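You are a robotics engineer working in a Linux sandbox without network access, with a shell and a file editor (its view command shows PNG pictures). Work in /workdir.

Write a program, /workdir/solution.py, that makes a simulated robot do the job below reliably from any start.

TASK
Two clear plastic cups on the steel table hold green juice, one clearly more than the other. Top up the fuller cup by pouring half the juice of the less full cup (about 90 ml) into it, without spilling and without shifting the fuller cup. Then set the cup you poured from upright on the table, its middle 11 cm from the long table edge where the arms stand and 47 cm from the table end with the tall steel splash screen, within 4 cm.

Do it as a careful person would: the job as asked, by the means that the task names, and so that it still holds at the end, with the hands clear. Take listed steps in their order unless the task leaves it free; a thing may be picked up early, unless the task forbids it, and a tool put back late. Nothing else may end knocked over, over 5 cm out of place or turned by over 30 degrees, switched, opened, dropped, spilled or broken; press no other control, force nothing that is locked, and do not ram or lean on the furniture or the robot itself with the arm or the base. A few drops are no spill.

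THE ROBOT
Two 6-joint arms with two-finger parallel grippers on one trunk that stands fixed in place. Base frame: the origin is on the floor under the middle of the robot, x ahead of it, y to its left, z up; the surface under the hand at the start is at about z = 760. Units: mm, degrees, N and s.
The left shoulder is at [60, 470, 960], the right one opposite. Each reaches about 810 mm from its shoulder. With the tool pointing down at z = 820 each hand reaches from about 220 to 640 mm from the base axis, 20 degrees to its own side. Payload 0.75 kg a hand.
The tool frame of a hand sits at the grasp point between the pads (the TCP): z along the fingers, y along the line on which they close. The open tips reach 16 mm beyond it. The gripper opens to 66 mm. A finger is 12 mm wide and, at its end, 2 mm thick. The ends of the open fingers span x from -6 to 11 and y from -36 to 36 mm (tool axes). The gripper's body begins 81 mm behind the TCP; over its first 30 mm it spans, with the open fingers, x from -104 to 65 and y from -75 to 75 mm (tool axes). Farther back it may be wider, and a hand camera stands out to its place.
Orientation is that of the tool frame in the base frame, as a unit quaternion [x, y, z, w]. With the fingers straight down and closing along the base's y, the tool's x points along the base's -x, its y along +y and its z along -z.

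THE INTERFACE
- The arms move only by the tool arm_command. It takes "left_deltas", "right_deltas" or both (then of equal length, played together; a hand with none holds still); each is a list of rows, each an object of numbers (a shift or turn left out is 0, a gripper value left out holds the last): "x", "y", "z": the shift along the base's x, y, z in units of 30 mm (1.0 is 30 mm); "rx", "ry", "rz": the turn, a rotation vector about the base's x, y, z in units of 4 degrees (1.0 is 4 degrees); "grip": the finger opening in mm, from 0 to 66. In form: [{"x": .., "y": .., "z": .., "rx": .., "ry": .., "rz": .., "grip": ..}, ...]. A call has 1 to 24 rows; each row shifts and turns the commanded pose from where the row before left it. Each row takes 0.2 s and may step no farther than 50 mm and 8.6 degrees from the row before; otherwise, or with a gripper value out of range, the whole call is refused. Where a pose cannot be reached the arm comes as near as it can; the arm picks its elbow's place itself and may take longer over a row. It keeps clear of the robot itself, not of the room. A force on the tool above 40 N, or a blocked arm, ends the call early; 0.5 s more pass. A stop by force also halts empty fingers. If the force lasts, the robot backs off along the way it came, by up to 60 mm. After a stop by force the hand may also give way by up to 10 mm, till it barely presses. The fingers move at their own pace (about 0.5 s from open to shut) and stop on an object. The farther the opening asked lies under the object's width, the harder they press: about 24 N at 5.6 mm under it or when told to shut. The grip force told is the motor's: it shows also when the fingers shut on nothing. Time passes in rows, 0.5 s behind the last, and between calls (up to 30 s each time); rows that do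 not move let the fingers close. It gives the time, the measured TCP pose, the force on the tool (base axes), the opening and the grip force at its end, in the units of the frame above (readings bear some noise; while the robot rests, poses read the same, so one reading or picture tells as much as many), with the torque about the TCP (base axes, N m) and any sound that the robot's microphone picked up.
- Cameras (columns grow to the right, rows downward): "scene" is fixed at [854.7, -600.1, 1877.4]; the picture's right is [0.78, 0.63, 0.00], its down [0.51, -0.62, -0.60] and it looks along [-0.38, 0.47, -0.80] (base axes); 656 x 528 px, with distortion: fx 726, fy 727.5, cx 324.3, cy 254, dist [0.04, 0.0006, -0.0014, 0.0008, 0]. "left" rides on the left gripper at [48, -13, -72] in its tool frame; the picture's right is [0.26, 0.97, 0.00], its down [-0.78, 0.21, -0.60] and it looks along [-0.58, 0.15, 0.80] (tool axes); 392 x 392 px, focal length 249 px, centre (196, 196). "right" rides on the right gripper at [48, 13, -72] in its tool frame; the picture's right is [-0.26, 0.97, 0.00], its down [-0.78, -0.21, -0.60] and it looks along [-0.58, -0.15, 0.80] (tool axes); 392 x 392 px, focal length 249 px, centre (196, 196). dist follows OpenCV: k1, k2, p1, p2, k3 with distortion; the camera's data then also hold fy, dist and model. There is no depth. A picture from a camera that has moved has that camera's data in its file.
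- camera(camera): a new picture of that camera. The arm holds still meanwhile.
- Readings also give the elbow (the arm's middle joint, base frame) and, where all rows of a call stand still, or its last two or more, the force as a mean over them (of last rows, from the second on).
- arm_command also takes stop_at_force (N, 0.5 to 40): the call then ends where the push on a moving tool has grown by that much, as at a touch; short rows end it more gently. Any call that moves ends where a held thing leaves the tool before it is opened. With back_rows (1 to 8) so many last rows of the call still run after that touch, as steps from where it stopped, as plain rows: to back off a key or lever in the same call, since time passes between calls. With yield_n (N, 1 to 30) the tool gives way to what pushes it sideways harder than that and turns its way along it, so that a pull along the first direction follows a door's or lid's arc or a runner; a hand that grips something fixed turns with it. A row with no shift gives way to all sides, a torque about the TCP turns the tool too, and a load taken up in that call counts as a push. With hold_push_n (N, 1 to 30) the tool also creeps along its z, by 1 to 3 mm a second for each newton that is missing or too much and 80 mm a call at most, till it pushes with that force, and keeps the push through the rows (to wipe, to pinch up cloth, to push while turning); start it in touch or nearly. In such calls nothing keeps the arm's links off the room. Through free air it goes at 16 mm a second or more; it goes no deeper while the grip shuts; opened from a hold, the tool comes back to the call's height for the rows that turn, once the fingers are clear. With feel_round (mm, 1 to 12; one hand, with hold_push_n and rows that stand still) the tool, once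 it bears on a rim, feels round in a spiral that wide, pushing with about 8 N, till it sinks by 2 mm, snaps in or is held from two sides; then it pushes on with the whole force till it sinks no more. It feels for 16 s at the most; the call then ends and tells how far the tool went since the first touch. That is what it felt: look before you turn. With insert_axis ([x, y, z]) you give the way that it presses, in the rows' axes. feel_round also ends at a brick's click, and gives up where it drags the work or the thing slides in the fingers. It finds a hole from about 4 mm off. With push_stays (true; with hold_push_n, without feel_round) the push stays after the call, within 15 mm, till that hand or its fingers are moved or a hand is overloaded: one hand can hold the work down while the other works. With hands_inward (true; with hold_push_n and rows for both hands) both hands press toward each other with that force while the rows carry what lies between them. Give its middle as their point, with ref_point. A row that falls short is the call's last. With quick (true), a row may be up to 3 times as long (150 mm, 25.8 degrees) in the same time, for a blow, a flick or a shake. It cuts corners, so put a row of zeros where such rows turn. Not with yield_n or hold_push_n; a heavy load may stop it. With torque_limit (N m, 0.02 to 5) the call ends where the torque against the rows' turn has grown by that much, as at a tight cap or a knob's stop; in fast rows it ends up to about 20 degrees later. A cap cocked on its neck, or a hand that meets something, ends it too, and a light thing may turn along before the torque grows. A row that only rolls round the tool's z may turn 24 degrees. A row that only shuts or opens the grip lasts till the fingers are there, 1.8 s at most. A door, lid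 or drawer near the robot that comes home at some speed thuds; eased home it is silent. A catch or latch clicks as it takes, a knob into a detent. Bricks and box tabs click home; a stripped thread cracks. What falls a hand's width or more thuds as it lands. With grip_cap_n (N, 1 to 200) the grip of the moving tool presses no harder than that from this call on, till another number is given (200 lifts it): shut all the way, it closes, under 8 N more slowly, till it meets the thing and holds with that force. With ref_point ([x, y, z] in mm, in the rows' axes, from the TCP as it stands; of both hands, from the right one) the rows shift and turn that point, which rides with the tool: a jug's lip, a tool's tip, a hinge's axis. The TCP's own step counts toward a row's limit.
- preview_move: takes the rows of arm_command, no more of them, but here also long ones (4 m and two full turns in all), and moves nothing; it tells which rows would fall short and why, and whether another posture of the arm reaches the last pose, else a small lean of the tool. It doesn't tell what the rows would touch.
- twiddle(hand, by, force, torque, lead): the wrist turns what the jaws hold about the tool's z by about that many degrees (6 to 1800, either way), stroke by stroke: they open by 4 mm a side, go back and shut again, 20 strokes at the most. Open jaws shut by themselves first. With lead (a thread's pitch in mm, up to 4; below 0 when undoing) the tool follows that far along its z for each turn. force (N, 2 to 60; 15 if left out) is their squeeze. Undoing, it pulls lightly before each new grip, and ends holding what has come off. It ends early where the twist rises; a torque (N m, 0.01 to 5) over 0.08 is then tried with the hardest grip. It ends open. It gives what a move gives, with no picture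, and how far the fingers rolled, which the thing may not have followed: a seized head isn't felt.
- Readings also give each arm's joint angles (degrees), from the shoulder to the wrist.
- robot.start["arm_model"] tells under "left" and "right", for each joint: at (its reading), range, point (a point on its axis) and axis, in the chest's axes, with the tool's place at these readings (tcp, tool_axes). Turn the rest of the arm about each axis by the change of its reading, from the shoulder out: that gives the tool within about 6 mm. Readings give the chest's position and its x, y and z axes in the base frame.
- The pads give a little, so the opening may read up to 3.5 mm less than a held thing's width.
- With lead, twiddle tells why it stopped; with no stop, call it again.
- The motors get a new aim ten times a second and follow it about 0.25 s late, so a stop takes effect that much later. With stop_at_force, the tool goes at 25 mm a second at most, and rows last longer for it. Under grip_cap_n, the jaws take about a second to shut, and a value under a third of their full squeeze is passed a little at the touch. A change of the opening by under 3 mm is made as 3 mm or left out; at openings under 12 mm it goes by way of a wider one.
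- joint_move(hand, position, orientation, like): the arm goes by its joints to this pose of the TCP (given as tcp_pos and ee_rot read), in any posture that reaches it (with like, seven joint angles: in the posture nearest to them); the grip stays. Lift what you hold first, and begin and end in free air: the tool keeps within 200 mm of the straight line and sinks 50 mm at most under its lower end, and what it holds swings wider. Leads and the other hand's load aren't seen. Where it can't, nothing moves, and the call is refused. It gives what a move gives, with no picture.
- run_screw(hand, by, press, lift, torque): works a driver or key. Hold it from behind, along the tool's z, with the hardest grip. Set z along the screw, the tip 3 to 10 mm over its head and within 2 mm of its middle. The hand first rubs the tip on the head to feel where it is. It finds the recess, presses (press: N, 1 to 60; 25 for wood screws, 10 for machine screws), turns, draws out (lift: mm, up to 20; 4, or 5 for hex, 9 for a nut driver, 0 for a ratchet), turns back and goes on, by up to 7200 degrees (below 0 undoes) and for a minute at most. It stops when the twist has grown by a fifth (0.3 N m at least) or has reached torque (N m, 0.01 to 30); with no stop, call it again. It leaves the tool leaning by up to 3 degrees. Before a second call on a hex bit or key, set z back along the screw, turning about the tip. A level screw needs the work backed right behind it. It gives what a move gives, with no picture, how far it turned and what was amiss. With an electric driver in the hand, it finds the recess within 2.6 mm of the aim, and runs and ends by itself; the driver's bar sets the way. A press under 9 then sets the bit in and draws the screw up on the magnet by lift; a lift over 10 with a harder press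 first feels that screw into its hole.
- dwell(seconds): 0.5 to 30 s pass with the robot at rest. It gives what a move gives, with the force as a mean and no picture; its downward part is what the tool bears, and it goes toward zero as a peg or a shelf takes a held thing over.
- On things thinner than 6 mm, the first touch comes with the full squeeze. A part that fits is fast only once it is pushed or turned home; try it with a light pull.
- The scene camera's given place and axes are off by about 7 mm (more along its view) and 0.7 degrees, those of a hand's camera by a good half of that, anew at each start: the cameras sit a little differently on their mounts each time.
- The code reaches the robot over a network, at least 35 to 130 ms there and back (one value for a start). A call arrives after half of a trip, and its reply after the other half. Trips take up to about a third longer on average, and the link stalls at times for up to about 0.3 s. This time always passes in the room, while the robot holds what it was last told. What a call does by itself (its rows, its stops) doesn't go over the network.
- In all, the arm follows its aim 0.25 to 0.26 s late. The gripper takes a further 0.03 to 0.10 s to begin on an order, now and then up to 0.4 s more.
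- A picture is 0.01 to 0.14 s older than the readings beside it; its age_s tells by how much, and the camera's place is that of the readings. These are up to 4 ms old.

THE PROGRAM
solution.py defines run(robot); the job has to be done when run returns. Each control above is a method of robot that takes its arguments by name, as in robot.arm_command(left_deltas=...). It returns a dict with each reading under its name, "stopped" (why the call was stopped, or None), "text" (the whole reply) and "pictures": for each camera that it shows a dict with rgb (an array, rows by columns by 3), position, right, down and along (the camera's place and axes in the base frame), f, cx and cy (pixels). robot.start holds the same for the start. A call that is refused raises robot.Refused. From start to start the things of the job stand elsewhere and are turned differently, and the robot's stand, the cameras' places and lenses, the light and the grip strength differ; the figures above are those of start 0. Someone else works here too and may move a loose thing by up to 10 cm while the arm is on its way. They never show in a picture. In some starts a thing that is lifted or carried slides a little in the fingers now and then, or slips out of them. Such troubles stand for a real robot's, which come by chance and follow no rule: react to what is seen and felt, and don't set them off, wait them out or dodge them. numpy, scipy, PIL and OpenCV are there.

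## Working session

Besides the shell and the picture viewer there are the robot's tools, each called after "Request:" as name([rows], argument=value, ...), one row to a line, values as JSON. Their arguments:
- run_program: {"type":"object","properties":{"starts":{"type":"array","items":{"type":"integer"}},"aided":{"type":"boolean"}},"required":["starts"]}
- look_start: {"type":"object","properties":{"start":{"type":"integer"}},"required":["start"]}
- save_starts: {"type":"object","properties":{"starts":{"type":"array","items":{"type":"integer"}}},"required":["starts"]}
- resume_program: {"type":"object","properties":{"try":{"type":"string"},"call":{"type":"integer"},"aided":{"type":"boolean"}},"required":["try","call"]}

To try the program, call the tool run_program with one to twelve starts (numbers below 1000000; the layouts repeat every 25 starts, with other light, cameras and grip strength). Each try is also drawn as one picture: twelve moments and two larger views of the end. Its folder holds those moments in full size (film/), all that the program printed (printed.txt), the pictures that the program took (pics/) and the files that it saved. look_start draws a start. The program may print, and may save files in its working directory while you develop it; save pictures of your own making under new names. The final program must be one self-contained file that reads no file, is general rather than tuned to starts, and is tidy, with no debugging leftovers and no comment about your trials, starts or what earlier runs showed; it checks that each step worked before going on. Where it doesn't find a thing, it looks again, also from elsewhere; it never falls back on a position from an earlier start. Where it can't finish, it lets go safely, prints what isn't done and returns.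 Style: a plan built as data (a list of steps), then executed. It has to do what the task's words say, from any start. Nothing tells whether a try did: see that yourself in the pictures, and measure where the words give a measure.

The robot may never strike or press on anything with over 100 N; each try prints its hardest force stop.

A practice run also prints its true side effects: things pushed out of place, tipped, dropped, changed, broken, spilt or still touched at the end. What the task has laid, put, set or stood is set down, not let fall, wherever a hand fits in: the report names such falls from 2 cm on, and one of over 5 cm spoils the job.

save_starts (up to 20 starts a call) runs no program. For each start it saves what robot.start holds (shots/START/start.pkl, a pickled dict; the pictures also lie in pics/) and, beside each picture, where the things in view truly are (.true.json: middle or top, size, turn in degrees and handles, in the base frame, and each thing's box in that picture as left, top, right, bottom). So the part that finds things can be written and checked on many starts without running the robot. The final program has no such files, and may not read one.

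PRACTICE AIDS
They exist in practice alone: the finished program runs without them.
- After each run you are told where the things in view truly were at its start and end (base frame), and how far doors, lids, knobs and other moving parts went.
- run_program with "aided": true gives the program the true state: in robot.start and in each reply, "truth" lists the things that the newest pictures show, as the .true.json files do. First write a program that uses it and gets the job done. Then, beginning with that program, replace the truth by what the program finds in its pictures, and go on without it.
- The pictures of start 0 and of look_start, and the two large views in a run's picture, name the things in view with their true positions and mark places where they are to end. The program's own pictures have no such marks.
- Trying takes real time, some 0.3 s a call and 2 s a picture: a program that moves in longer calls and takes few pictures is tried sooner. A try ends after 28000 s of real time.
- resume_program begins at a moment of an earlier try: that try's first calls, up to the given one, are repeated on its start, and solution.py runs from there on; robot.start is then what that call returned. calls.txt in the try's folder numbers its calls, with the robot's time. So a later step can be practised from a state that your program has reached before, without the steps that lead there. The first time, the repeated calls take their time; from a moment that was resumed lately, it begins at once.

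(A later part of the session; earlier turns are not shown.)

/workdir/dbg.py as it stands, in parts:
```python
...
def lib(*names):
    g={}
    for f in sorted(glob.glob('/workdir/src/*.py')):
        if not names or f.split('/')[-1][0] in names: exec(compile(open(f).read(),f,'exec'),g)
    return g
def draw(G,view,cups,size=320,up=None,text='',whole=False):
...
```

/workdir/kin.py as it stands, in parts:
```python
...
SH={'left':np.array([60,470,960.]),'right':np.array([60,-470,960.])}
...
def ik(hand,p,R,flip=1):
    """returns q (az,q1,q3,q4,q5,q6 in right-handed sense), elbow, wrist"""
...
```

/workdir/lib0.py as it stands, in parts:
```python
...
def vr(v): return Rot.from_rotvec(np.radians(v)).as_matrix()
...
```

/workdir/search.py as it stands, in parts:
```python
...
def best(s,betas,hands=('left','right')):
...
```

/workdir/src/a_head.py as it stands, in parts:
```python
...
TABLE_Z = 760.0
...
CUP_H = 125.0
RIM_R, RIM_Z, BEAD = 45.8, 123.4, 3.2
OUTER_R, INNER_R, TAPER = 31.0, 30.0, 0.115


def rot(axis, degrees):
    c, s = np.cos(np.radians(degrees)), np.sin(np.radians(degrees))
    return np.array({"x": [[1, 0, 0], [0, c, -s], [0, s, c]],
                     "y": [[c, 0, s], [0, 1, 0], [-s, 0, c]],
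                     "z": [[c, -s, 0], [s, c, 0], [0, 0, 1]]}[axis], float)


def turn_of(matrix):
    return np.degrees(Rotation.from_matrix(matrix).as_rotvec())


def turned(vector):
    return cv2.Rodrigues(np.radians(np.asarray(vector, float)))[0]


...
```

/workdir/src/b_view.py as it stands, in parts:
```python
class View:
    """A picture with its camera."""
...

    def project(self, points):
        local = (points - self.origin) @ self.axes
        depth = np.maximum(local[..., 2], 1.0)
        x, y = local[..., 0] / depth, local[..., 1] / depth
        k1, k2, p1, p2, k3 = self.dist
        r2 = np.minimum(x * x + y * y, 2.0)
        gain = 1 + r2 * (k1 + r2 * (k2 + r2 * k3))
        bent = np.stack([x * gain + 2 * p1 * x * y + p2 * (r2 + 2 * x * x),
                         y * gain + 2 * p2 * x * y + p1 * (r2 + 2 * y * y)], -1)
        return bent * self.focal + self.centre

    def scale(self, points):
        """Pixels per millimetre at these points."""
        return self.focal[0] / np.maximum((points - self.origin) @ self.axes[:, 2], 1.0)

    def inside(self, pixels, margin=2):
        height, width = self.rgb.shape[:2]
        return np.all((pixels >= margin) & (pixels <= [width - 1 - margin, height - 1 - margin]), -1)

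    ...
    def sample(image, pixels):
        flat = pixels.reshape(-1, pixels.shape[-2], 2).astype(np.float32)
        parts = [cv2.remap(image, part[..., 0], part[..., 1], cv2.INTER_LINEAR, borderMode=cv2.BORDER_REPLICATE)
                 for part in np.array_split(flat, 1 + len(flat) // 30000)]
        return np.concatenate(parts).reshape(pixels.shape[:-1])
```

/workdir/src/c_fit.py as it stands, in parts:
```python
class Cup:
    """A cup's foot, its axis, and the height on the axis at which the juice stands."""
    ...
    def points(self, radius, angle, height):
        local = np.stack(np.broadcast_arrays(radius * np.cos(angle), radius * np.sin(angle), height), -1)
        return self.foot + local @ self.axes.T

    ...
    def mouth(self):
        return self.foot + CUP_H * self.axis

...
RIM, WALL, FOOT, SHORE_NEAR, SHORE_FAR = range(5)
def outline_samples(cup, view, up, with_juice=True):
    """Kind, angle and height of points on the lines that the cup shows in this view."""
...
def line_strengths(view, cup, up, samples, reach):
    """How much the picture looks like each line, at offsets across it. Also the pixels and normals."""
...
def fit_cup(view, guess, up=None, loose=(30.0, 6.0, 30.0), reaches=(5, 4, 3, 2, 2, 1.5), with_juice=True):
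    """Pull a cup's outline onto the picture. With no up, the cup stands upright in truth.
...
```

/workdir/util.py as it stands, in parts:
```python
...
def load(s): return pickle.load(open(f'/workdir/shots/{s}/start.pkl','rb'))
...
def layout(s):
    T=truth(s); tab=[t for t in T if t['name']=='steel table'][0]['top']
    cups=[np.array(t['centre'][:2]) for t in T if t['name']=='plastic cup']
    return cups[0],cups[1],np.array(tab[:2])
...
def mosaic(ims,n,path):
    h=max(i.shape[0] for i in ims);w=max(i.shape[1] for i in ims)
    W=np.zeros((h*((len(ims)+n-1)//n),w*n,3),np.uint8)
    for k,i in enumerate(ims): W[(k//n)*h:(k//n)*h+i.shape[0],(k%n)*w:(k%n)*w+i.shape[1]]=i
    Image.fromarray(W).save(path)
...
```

View /workdir/pics/z.png

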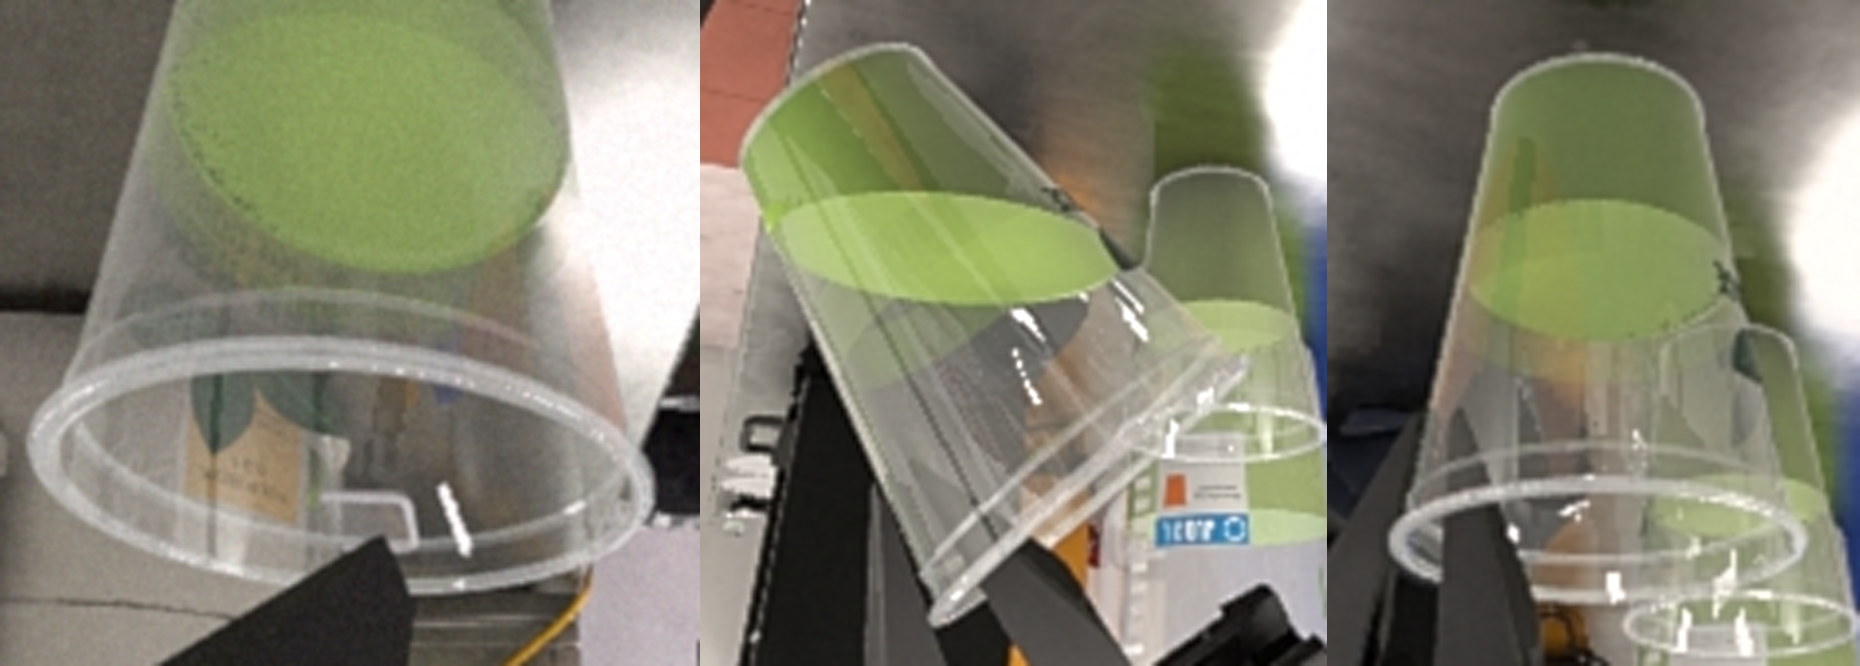

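```bash
cd /workdir; cat > t3.py <<'E'
from dbg import *
G=lib();globals().update(G)
cal={2:([2.35,-.85,-2.5],[7,2.5,-3]),8:([-1.15,1.6,2.35],[0,2,-3]),14:([-3.05,1.25,0],[-4.5,-4.4,-2.5])}
ims=[]
for s in (2,14):
    L=pickle.load(open(f'runs/005_start{s}/log.pkl','rb'));t=layout(s)[2];C=t+[-310,540]
    for l in [l for l in L if l[0]=='corner'][:2]:
        v=View(l[2]);E=turned(cal[s][0]);tcp=np.array(l[3]['left_tcp_pos']);v.origin=tcp+cal[s][1]+E@(v.origin-tcp);v.axes=E@v.axes
        X,Y=np.meshgrid(np.arange(-80,220,.667),np.arange(-150,150,.667),indexing='ij')
        px=v.project(np.stack([X+C[0],Y+C[1],0*X+760],-1)).astype(np.float32)
        im=cv2.remap(v.rgb,px[...,0],px[...,1],cv2.INTER_CUBIC);im=(255*(im.clip(0,255)/255)**.7).astype(np.uint8)
        for a,b in(((225,0),(225,20)),((225,430),(225,450)),((0,120),(20,120)),((430,120),(450,120))): cv2.line(im,a,b,(255,0,255))
        ims.append(im)
for s in (0,11,19,25):
    v=View(load(s)['pictures']['scene']);t=layout(s)[2];C=t+[-310,540];u=v.project(np.array([*C,760.]))
    k=3;im=cv2.warpAffine(v.rgb.astype(np.uint8),np.array([[k,0,225-u[0]*k],[0,k,300-u[1]*k]]),(450,450),flags=cv2.INTER_CUBIC);cv2.circle(im,(225,300),3,(255,0,255));ims.append(im)
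mosaic(ims,4,'pics/z.png')
E
python3 t3.py
```

```text
(no output)
```

View /workdir/pics/z.png

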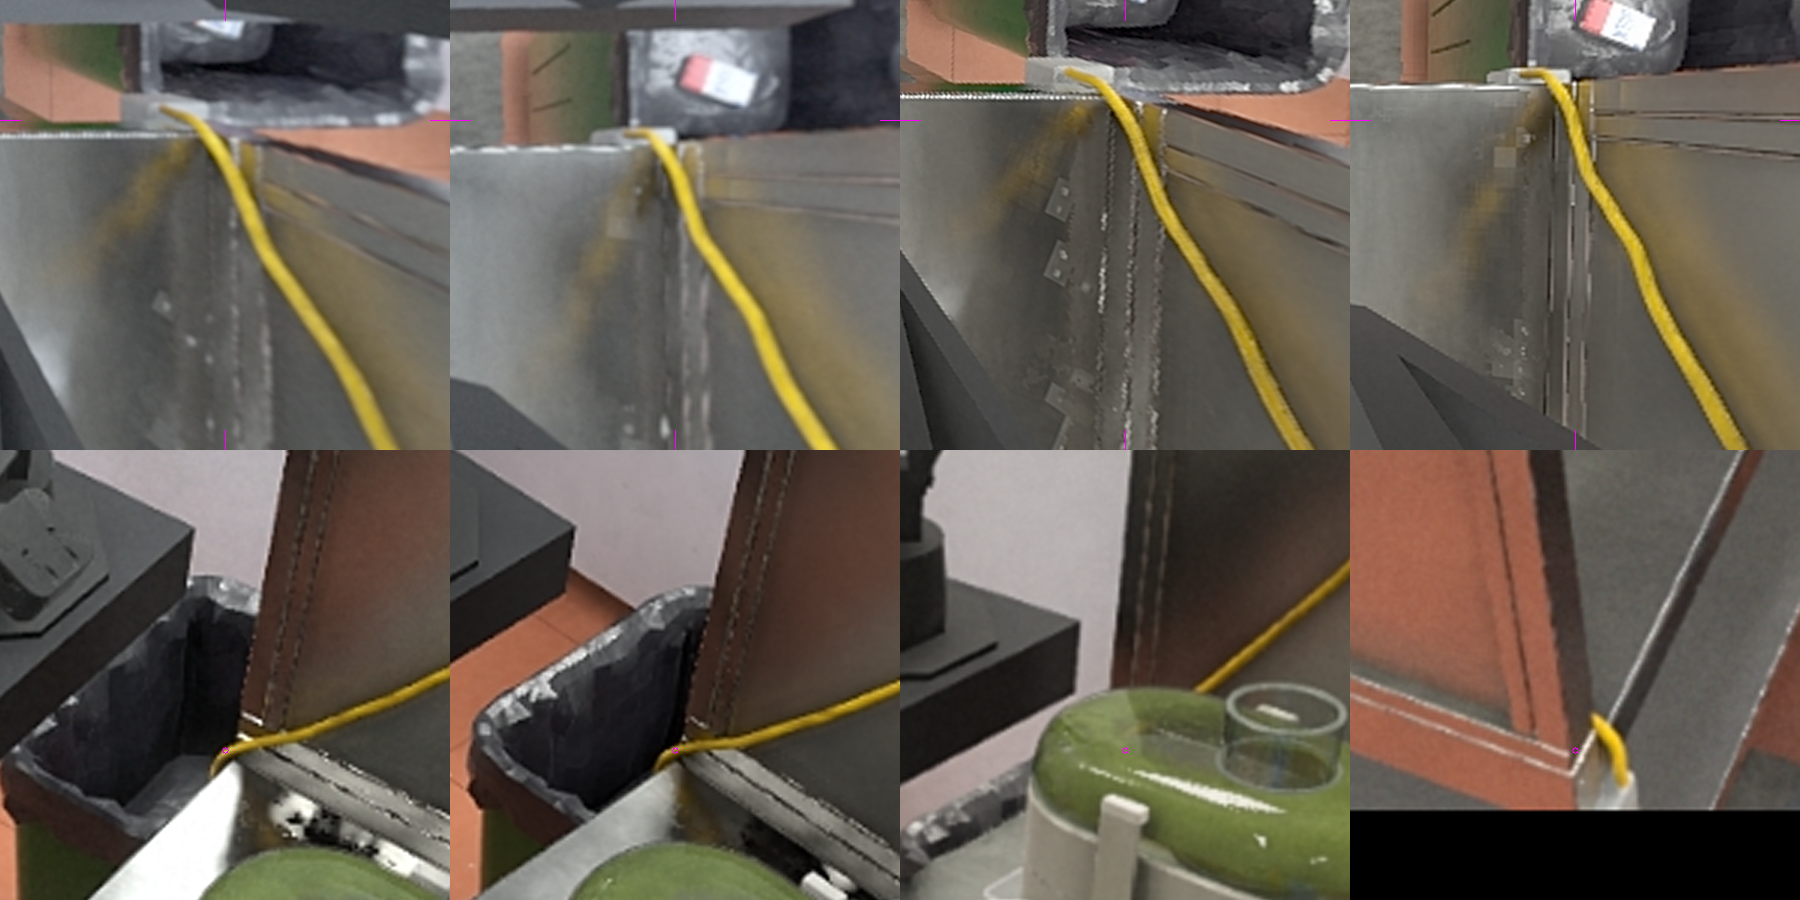

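```bash
cd /workdir; cat > t2.py <<'E'
from dbg import *
import re
G=lib();globals().update(G)
R=pickle.load(open('fits.pkl','rb'))
def axes_of(h,q):
    sg=-1 if h=='left' else 1
    az,q1,q3,q4,q5,q6=q;S=np.array([60,-sg*470,960.])
    A=rot('z',az);el=S+A@rot('y',q1+11.31)@[0,0,305.9];F=A@rot('y',q1+q3);w=el+F@[0,0,300];W=F@rot('z',q4);T=W@rot('y',q5)@rot('z',q6)
    return [(S,UP),(S,A[:,1]),(el,A[:,1]),(w,F[:,2]),(w,W[:,1]),(w,T[:,2])],T
for s in (2,8,14):
  a,b,t=layout(s)
  for h in('left','right'):
    D=[]
    for ss,l,fs in R:
        if ss!=s or l[1]!=h: continue
        v=View(l[2]);sg=-1 if h=='left' else 1
        q=np.array(l[3][h+'_joint angles'])[[0,1,3,4,5,6]]*[sg,1,1,sg,1,sg]
        for f,c,lv in zip(fs,(a,b),(51,73)):
            if f[3][0]<.6 or abs(f[2]-lv)>5: continue
            f=fit_cup(v,Cup(*f[:3]),reaches=(2,2,2));D.append((v,f,c,*axes_of(h,q)))
    def res(x):
        out=[]
        for v,f,c,ax,T in D:
            P=np.array([f.foot+90*f.axis,f.foot+190*f.axis])
            P=v.origin+(P-v.origin)*(1+x[12]/100)
            P=v.origin+T@x[9:12]+(P-v.origin)@turned(T@x[6:9]).T
            for (o,u),d in list(zip(ax,x[:6]))[::-1]: P=o+(P-o)@turned(u*d).T
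            out+=[*(P[0]-[*c,850]),*(np.degrees((P[1]-P[0])[:2]/100)*3)]
        return np.r_[out,x/[.5,.5,.5,2,2,2,.4,.4,.4,3,3,3,1]]
    o=least_squares(res,np.zeros(13),loss='soft_l1',f_scale=2);r=res(o.x)[:-13].reshape(-1,5)
    print(s,h,len(D),'dq',o.x[:6],'cam',o.x[6:9],o.x[9:12],'sc',o.x[12:],'mad',1.48*np.median(abs(r),0)/[1,1,1,3,3])
E
python3 t2.py
```

```text
2 left 14 dq [-0.12  0.47 -0.18  1.65  1.11  2.5 ] cam [-0.21  0.38  0.05] [-3.49  3.88 -1.78] sc [-0.68] mad [0.44 0.59 1.22 0.3  0.55]
2 right 14 dq [ 0.35 -0.12  0.14 -0.99 -0.41  0.77] cam [-0.59  0.59  0.04] [-4.33 -1.75  2.64] sc [-0.45] mad [0.68 0.57 1.31 0.43 0.44]
8 left 9 dq [ 0.81 -0.05 -0.18 -1.63  0.89 -1.67] cam [ 0.23 -0.42 -0.07] [0.43 0.12 2.36] sc [-0.62] mad [0.56 0.48 1.17 0.28 0.29]
8 right 9 dq [ 0.11 -0.07  0.19  0.78 -0.91  1.77] cam [0.09 0.26 0.07] [-1.79 -0.87  0.53] sc [-0.77] mad [0.44 0.26 1.12 0.5  0.2 ]
14 left 13 dq [ 0.49 -0.59  0.57 -2.44 -1.12  0.5 ] cam [ 0.44 -0.03  0.05] [ 0.85 -2.02  1.3 ] sc [-0.46] mad [0.67 0.53 1.47 0.5  0.26]
14 right 6 dq [ 0.68 -0.16 -0.16 -0.61 -1.38 -2.76] cam [-0.01 -0.37 -0.15] [-1.16  3.9  -5.28] sc [-1.] mad [0.61 0.37 0.48 0.24 0.17]
```

```bash
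cd /workdir; cat > fr.py <<'E'
from util import *
from kin import *
from lib0 import vr,rv
from scipy.optimize import least_squares
np.set_printoptions(precision=2,suppress=True,linewidth=150)
for s in (2,8,14):
  rec=pickle.load(open(f'runs/005_start{s}/rec.pkl','rb'));d=load(s)
  for h in SH:
    sg=-1 if h=='left' else 1
    rr=[r for r in rec if r[0]==h]
    Q=np.array([np.array(r[4][h+'_joint angles'])[[0,1,3,4,5,6]]*[sg,1,1,sg,1,sg] for r in rr]);dq=np.diff(Q,axis=0)
    S=np.where(abs(dq)>.45,np.sign(dq),0);S[[r[1]=='big' for r in rr[1:]]]=0
    a1=np.radians(Q[1:,1]+11.3);a2=np.radians(Q[1:,1]+Q[1:,2])
    reach=(306*np.sin(a1)+200*np.sin(a2))/400
    def err(x): return (np.array([ik(h,r[2]+x[:3],r[3]@vr(x[3:6]))[0] for r in rr])-Q)[1:]
    def f(x):
        e=err(x)-S*x[6:12]-x[12:18];e[:,1]-=(x[18]*S[:,1]+x[19])*(reach-1)
        return np.r_[(e*abs(S)).ravel(),x[12:18]*[.5,.01,.1,.5,.5,.5]]
    o=least_squares(f,np.zeros(20),loss='soft_l1',f_scale=.2);x=o.x
    e=f(x)[:-6].reshape(-1,6)
    q0=np.array(d[h+'_joint angles'])[[0,1,3,4,5,6]]*[sg,1,1,sg,1,sg]
    R0=Rot.from_quat(d[h+'_ee_rot']).as_matrix()
    print(s,h,'lag0',ik(h,np.array(d[h+'_tcp_pos'])+x[:3],R0@vr(x[3:6]))[0]-q0,'band',x[6:12],'bias',x[13:15],x[18:],'rms',np.sqrt((e**2).sum(0)/abs(S).sum(0))[1:3],reach.min().round(1),reach.max().round(1))
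E
python3 fr.py
```

```text
2 left lag0 [-0.15 -1.01 -0.42 -0.03  0.16 -0.11] band [0.26 1.3  0.59 0.18 0.41 0.31] bias [-1.67 -0.41] [ 1.64 -0.63] rms [0.21 0.36] 0.2 1.1
2 right lag0 [-0.19 -0.97  0.05  0.1  -0.27 -0.09] band [0.19 1.24 0.46 0.24 0.25 0.26] bias [-1.37 -0.09] [ 0.21 -1.47] rms [0.15 0.23] 0.7 1.1
8 left lag0 [ 0.1  -1.18  0.17 -0.08 -0.23  0.09] band [0.17 1.36 0.48 0.22 0.26 0.29] bias [-1.59  0.  ] [ 0.18 -2.48] rms [0.17 0.27] 0.3 1.1
8 right lag0 [-0.13 -0.73 -0.08  0.13 -0.25  0.07] band [0.22 1.27 0.55 0.26 0.36 0.31] bias [-1.51 -0.18] [ 0.95 -1.48] rms [0.09 0.22] 0.5 1.0
14 left lag0 [-0.18 -0.58 -0.4   0.05  0.23 -0.12] band [0.21 1.11 0.51 0.25 0.27 0.25] bias [-1.5 -0.4] [ 0.89 -1.91] rms [0.15 0.24] 0.2 1.0
14 right lag0 [ 0.03 -1.45 -0.21  0.09  0.24  0.16] band [0.18 1.64 0.6  0.24 0.4  0.22] bias [-1.48 -0.29] [4.08 2.85] rms [0.11 0.28] 0.8 1.0
```

```bash
cd /workdir; grep -h -o '{"name": "\(cup sealer\|measuring jug\)"[^}]*}' shots/14/pics/*.true.json shots/8/pics/*.true.json | head -3; python3 - <<'E'
import re
s=open('/workdir/src/a_head.py').read()
s=s.replace('''RIM_R, RIM_Z, BEAD = 45.8, 123.4, 3.2
OUTER_R, INNER_R, TAPER = 31.0, 30.0, 0.115
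''','''RIM_R, RIM_Z, BEAD = 45.5, 123.3, 3.5
WALL_R, JUICE_R, TAPER = 28.2, 29.0, 0.121
''')
s=s[:s.index('def rot(')]+'''def rot(axis, degrees):
    """Rotation about "x", "y" or "z"; an array of angles gives an array of matrices."""
    angle = np.radians(np.asarray(degrees, float))
    k = "xyz".index(axis)
    i, j = (k + 1) % 3, (k + 2) % 3
    matrix = np.zeros(angle.shape + (3, 3))
    matrix[..., k, k] = 1
    matrix[..., i, i] = matrix[..., j, j] = np.cos(angle)
    matrix[..., j, i] = np.sin(angle)
    matrix[..., i, j] = -np.sin(angle)
    return matrix


'''+s[s.index('def turn_of'):]
open('/workdir/src/a_head.py','w').write(s)
s=open('/workdir/src/c_fit.py').read().replace('OUTER_R','WALL_R').replace('INNER_R','JUICE_R')
open('/workdir/src/c_fit.py','w').write(s)
E
cat > src/d_find.py <<'E'


def juice_height(view, cup, up):
    """The level at which the juice's edge fits the picture best."""
    def fitness(level):
        trial = Cup(cup.foot, cup.axis, level)
        kind, angle, height = outline_samples(trial, view, up)
        wet = kind >= SHORE_NEAR
        if wet.sum() < 10:
            return 0.0
        strength = line_strengths(view, trial, up, (kind[wet], angle[wet], height[wet]), 0.75)[0]
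        return np.minimum(strength.max(1), 40).sum()

    return max(np.arange(10.0, 115.0, 2.0), key=fitness)


def likeness(view, guess, shifts, levels, up):
    """For each shift of the guess: how much the picture shows a rim over juice, and at which level."""
    ring = np.linspace(0, 2 * np.pi, 32, endpoint=False)

    def mean_on(image, points):
        pixels = view.project(points + shifts[:, None])
        return (view.sample(image, pixels) * view.inside(pixels)).mean(1)

    ridges, juice_edges, juice = view.cues
    scores = []
    for level in levels:
        height = np.clip(Cup(guess.foot, guess.axis, level).shore(ring, up), 0, CUP_H)
        shore = guess.points(JUICE_R + TAPER * height, ring, height)
        surface = 0.7 * shore[::4] + 0.3 * shore.mean(0)
        scores.append(mean_on(juice, surface) * (0.2 + mean_on(juice_edges, shore)))
    scores = np.array(scores)
    rim = mean_on(ridges, guess.points(RIM_R, ring, RIM_Z))
    return scores.max(0) * (0.2 + rim), np.asarray(levels)[scores.argmax(0)]


def quality(cup):
    """About 1 for a cup with juice seen whole, under 0.4 for anything else."""
    rim, wall, foot, near, far = cup.support
    return 0.35 * rim + 0.1 * wall + 0.15 * foot + 0.15 * near + 0.25 * far


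def search_cups(view, guess, shifts, levels, tries, up=None, loose=(12.0, 4.0, 30.0)):
    """Cups with juice at the guess moved by any of the shifts, the best first."""
    plumb = guess.axis if up is None else up
    wet = guess.points(12.0, np.arange(4) * np.pi / 2, 0.6 * np.min(levels))
    pixels = view.project(wet + shifts[:, None])
    shifts = shifts[(view.sample(view.cues[2], pixels).max(1) > 0.3) | (len(levels) < 4)]
    if len(shifts) == 0:
        return []
    scores, best_levels = likeness(view, guess, shifts, levels, plumb)
    places = view.project(guess.mouth + shifts)
    cups = []
    for _ in range(tries):
        k = np.argmax(scores)
        if scores[k] <= 0.03:
            break
        start = Cup(guess.foot + shifts[k], guess.axis, best_levels[k])
        scores[np.linalg.norm(places - places[k], axis=1) < 9 * view.scale(start.mouth)] = 0
        cup = fit_cup(view, start, up, loose)
        if quality(cup) > 0.25 and len(levels) > 1:
            level = juice_height(view, cup, cup.axis if up is None else up)
            if abs(level - cup.level) > 2.5:
                cup = fit_cup(view, Cup(cup.foot, cup.axis, level), up, loose, (3, 2, 2, 1.5))
        cups.append(cup)
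    distinct = []
    for cup in sorted(cups, key=quality, reverse=True):
        if all(np.linalg.norm(cup.mouth - other.mouth) > 70 for other in distinct):
            distinct.append(cup)
    return distinct


def grid(*axes):
    return np.stack(np.meshgrid(*axes, indexing="ij"), -1).reshape(-1, len(axes))


def standing_cups(view, middle, span, tries):
    """Cups with juice that stand on the table within span of middle."""
    step = 2.0 / view.scale(np.array([*middle[:2], TABLE_Z + 90])).clip(0.45, 1.0)
    shifts = grid(np.arange(-span[0], span[0], step), np.arange(-span[1], span[1], step), [0.0])
    cups = search_cups(view, Cup([*middle[:2], TABLE_Z]), shifts, np.arange(24.0, 112.0, 5.0), tries)
    return [cup for cup in cups if quality(cup) > 0.4 and abs(cup.foot[2] - TABLE_Z) < 35]
E
python3 - <<'E'
s=open('/workdir/src/b_view.py').read()
s=s.replace('''    def project(''','''    @cached_property
    def cues(self):
        """Three images from 0 to 1: thin bright lines, edges of juice, and juice."""
        def smooth(image, sigma):
            return cv2.GaussianBlur(image, (0, 0), sigma)

        def slope(image):
            image = smooth(image, 0.8)
            return np.hypot(cv2.Sobel(image, -1, 1, 0), cv2.Sobel(image, -1, 0, 1)) / 8

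        bright = cv2.morphologyEx(smooth(self.white, 0.6), cv2.MORPH_TOPHAT, np.ones((7, 7), np.uint8))
        juice = np.clip((smooth(self.green, 1.0) - 12) / 10, 0, 1) * (self.light > self.rgb[..., 0])
        edges = np.maximum(slope(self.green), 0.8 * slope(self.light)) * cv2.dilate(juice, np.ones((3, 3), np.uint8))
        return smooth(np.clip((bright - 4) / 25, 0, 1), 1.0), smooth(np.clip((edges - 1.5) / 5, 0, 1), 1.0), juice

    def project(''',1)
open('/workdir/src/b_view.py','w').write(s)
s=open('/workdir/src/a_head.py').read()
open('/workdir/src/a_head.py','w').write('from functools import cached_property\n\n'+s)
E
cat > t4.py <<'E'
from dbg import *
import time,sys
G=lib();globals().update(G)
ims=[]
for s in range(35):
    d=load(s);a,b,t=layout(s);out=[];t0=time.time()
    for c in ('scene','left','right'):
        v=View(d['pictures'][c]);cs=standing_cups(v,(470,0),(260,380),10);o=''
        for f in cs:
            e=[np.linalg.norm(f.mouth[:2]-x) for x in(a,b)];k=int(np.argmin(e))
            if e[k]<45: o+=' %s q%.2f e%.0f L%.1f'%('AB'[k],quality(f),e[k],f.level)
            else: o+=' FALSE q%.2f'%quality(f);ims.append(draw(G,v,[f],200,text=f'{s} {c} {f.support}'))
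        out.append(c[0]+':'+o)
    print(s,' | '.join(out),'%.1fs'%(time.time()-t0),flush=True)
if ims: mosaic(ims[:24],8,'pics/z.png')
E
python3 t4.py
```

```text
{"name": "measuring jug", "centre": [635.0, -363.0, 875.0], "size": [232.0, 157.0, 230.0], "yaw": 69.0, "tilt": 0, "foot_top_z": [760.0, 990.0], "handles": [[597.0, -461.0, 915.0]]}
{"name": "measuring jug", "centre": [635.0, -363.0, 875.0], "size": [232.0, 157.0, 230.0], "yaw": 69.0, "tilt": 0, "foot_top_z": [760.0, 990.0], "handles": [[597.0, -461.0, 915.0]], "box": [88, 220, 208, 370]}
{"name": "measuring jug", "centre": [635.0, -363.0, 875.0], "size": [232.0, 157.0, 230.0], "yaw": 69.0, "tilt": 0, "foot_top_z": [760.0, 990.0], "handles": [[597.0, -461.0, 915.0]], "box": [129, 198, 218, 318]}
0 s: B q0.80 e8 L73.4 A q0.70 e9 L52.5 | l: | r: B q0.89 e10 L74.9 A q0.64 e13 L52.9 11.9s
1 s: A q0.95 e8 L52.4 B q0.91 e8 L74.3 | l: FALSE q0.44 FALSE q0.44 | r: B q0.94 e12 L74.7 13.5s
2 s: B q0.86 e17 L73.5 A q0.64 e10 L50.3 | l: A q0.89 e14 L52.7 FALSE q0.41 FALSE q0.41 | r: B q0.96 e9 L74.8 A q0.65 e11 L53.4 FALSE q0.42 13.9s
3 s: B q0.98 e21 L74.1 A q0.89 e22 L52.2 | l: FALSE q0.44 | r: B q0.96 e13 L74.6 A q0.68 e7 L52.2 13.7s
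4 s: A q0.90 e5 L52.0 B q0.70 e5 L72.9 FALSE q0.44 | l: A q0.60 e20 L54.6 | r: B q0.97 e18 L74.6 A q0.76 e20 L52.9 10.4s
5 s: A q0.90 e9 L52.1 B q0.76 e11 L74.2 FALSE q0.48 | l: A q0.75 e8 L53.3 FALSE q0.48 FALSE q0.44 | r: B q0.92 e7 L74.9 A q0.85 e5 L52.6 FALSE q0.41 13.5s
6 s: A q0.84 e5 L51.7 FALSE q0.41 FALSE q0.40 | l: A q0.81 e10 L52.4 FALSE q0.58 | r: B q0.99 e4 L74.0 14.5s
7 s: A q0.91 e4 L51.6 B q0.54 e8 L73.6 FALSE q0.40 | l: | r: B q0.96 e11 L74.4 12.6s
8 s: B q0.93 e6 L73.7 A q0.74 e6 L51.2 FALSE q0.59 | l: A q0.81 e5 L53.1 FALSE q0.40 | r: B q0.85 e2 L74.5 A q0.56 e8 L53.1 12.9s
9 s: B q0.77 e16 L74.1 A q0.58 e13 L52.6 | l: A q0.78 e9 L53.3 | r: B q0.94 e5 L74.6 A q0.76 e4 L52.6 13.7s
10 s: A q0.84 e8 L51.8 | l: FALSE q0.46 A q0.45 e18 L59.9 FALSE q0.43 | r: B q0.88 e21 L74.7 14.0s
11 s: A q0.82 e14 L51.5 B q0.76 e12 L73.8 | l: A q0.68 e30 L52.9 FALSE q0.50 | r: B q0.97 e16 L74.5 12.3s
12 s: A q0.87 e6 L52.0 | l: FALSE q0.73 A q0.53 e7 L53.2 | r: B q0.93 e11 L74.9 A q0.73 e11 L52.7 13.2s
13 s: A q0.87 e9 L51.9 B q0.56 e3 L75.2 FALSE q0.53 | l: FALSE q0.74 A q0.61 e6 L54.0 | r: B q0.98 e21 L74.7 A q0.70 e20 L52.9 FALSE q0.44 14.6s
14 s: A q0.83 e9 L51.7 B q0.66 e8 L74.4 FALSE q0.44 | l: A q0.89 e22 L52.5 | r: B q0.93 e26 L74.6 A q0.60 e25 L52.9 12.1s
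15 s: A q0.82 e6 L51.3 | l: A q0.88 e20 L52.4 FALSE q0.56 | r: B q0.96 e11 L74.8 13.3s
16 s: B q0.88 e5 L74.4 A q0.80 e6 L51.6 | l: A q0.75 e11 L52.9 FALSE q0.43 | r: B q0.97 e21 L74.8 A q0.74 e17 L53.0 10.3s
17 s: B q0.93 e14 L73.9 | l: A q0.94 e27 L52.4 | r: B q0.71 e9 L74.7 13.6s
18 s: A q0.95 e13 L51.6 B q0.79 e10 L74.3 | l: A q0.90 e18 L52.7 | r: B q0.96 e9 L74.2 A q0.83 e12 L52.1 12.6s
19 s: A q0.86 e12 L51.3 B q0.84 e11 L73.8 FALSE q0.44 | l: | r: B q0.89 e10 L74.9 14.1s
20 s: B q0.80 e17 L73.2 A q0.79 e19 L51.5 | l: FALSE q0.52 | r: B q0.97 e11 L74.8 A q0.75 e16 L53.1 15.8s
21 s: A q0.80 e18 L52.2 B q0.55 e16 L73.3 FALSE q0.41 | l: | r: B q0.92 e26 L74.6 15.2s
22 s: B q0.67 e5 L74.1 A q0.58 e1 L51.7 FALSE q0.46 | l: FALSE q0.43 | r: B q0.92 e13 L74.4 15.6s
23 s: A q0.95 e16 L52.3 B q0.88 e16 L74.2 | l: A q0.74 e14 L52.8 FALSE q0.45 | r: B q0.97 e5 L74.2 FALSE q0.41 15.1s
24 s: B q0.83 e14 L73.6 A q0.73 e14 L51.5 FALSE q0.44 | l: A q0.94 e7 L52.4 FALSE q0.43 | r: B q0.92 e13 L75.0 14.7s
25 s: A q0.91 e12 L52.1 B q0.88 e12 L74.0 | l: FALSE q0.45 | r: B q0.92 e17 L74.8 FALSE q0.42 13.5s
26 s: B q0.92 e18 L74.4 A q0.82 e16 L51.7 | l: FALSE q0.49 | r: B q0.93 e15 L74.8 FALSE q0.48 FALSE q0.44 FALSE q0.41 15.9s
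27 s: B q0.95 e27 L74.2 A q0.61 e27 L52.4 | l: A q0.80 e10 L52.8 | r: B q0.91 e9 L74.6 A q0.66 e11 L53.1 16.0s
28 s: B q0.98 e24 L73.7 A q0.87 e25 L52.0 FALSE q0.47 | l: | r: B q0.96 e14 L74.4 A q0.65 e7 L51.9 15.4s
29 s: A q0.74 e14 L52.3 B q0.53 e15 L70.7 FALSE q0.46 | l: A q0.60 e19 L54.4 FALSE q0.45 | r: B q0.97 e21 L74.4 A q0.74 e24 L52.6 14.7s
30 s: A q0.93 e9 L51.8 B q0.72 e10 L73.2 | l: FALSE q0.55 A q0.43 e8 L53.1 | r: B q0.79 e3 L74.7 16.9s
31 s: B q0.80 e9 L73.4 A q0.66 e14 L50.7 | l: A q0.69 e11 L53.6 FALSE q0.51 | r: B q0.94 e5 L74.5 16.7s
32 s: B q0.58 e11 L74.3 A q0.55 e9 L51.4 | l: A q0.91 e10 L52.6 | r: B q0.99 e10 L74.5 13.1s
33 s: A q0.84 e5 L51.2 B q0.83 e4 L74.3 | l: A q0.80 e7 L53.0 | r: B q0.95 e2 L74.9 A q0.80 e8 L53.4 FALSE q0.50 FALSE q0.42 14.8s
34 s: A q0.84 e13 L51.3 B q0.71 e14 L73.4 | l: A q0.60 e6 L53.8 FALSE q0.45 | r: B q0.93 e7 L74.2 A q0.67 e4 L52.4 14.9s
```

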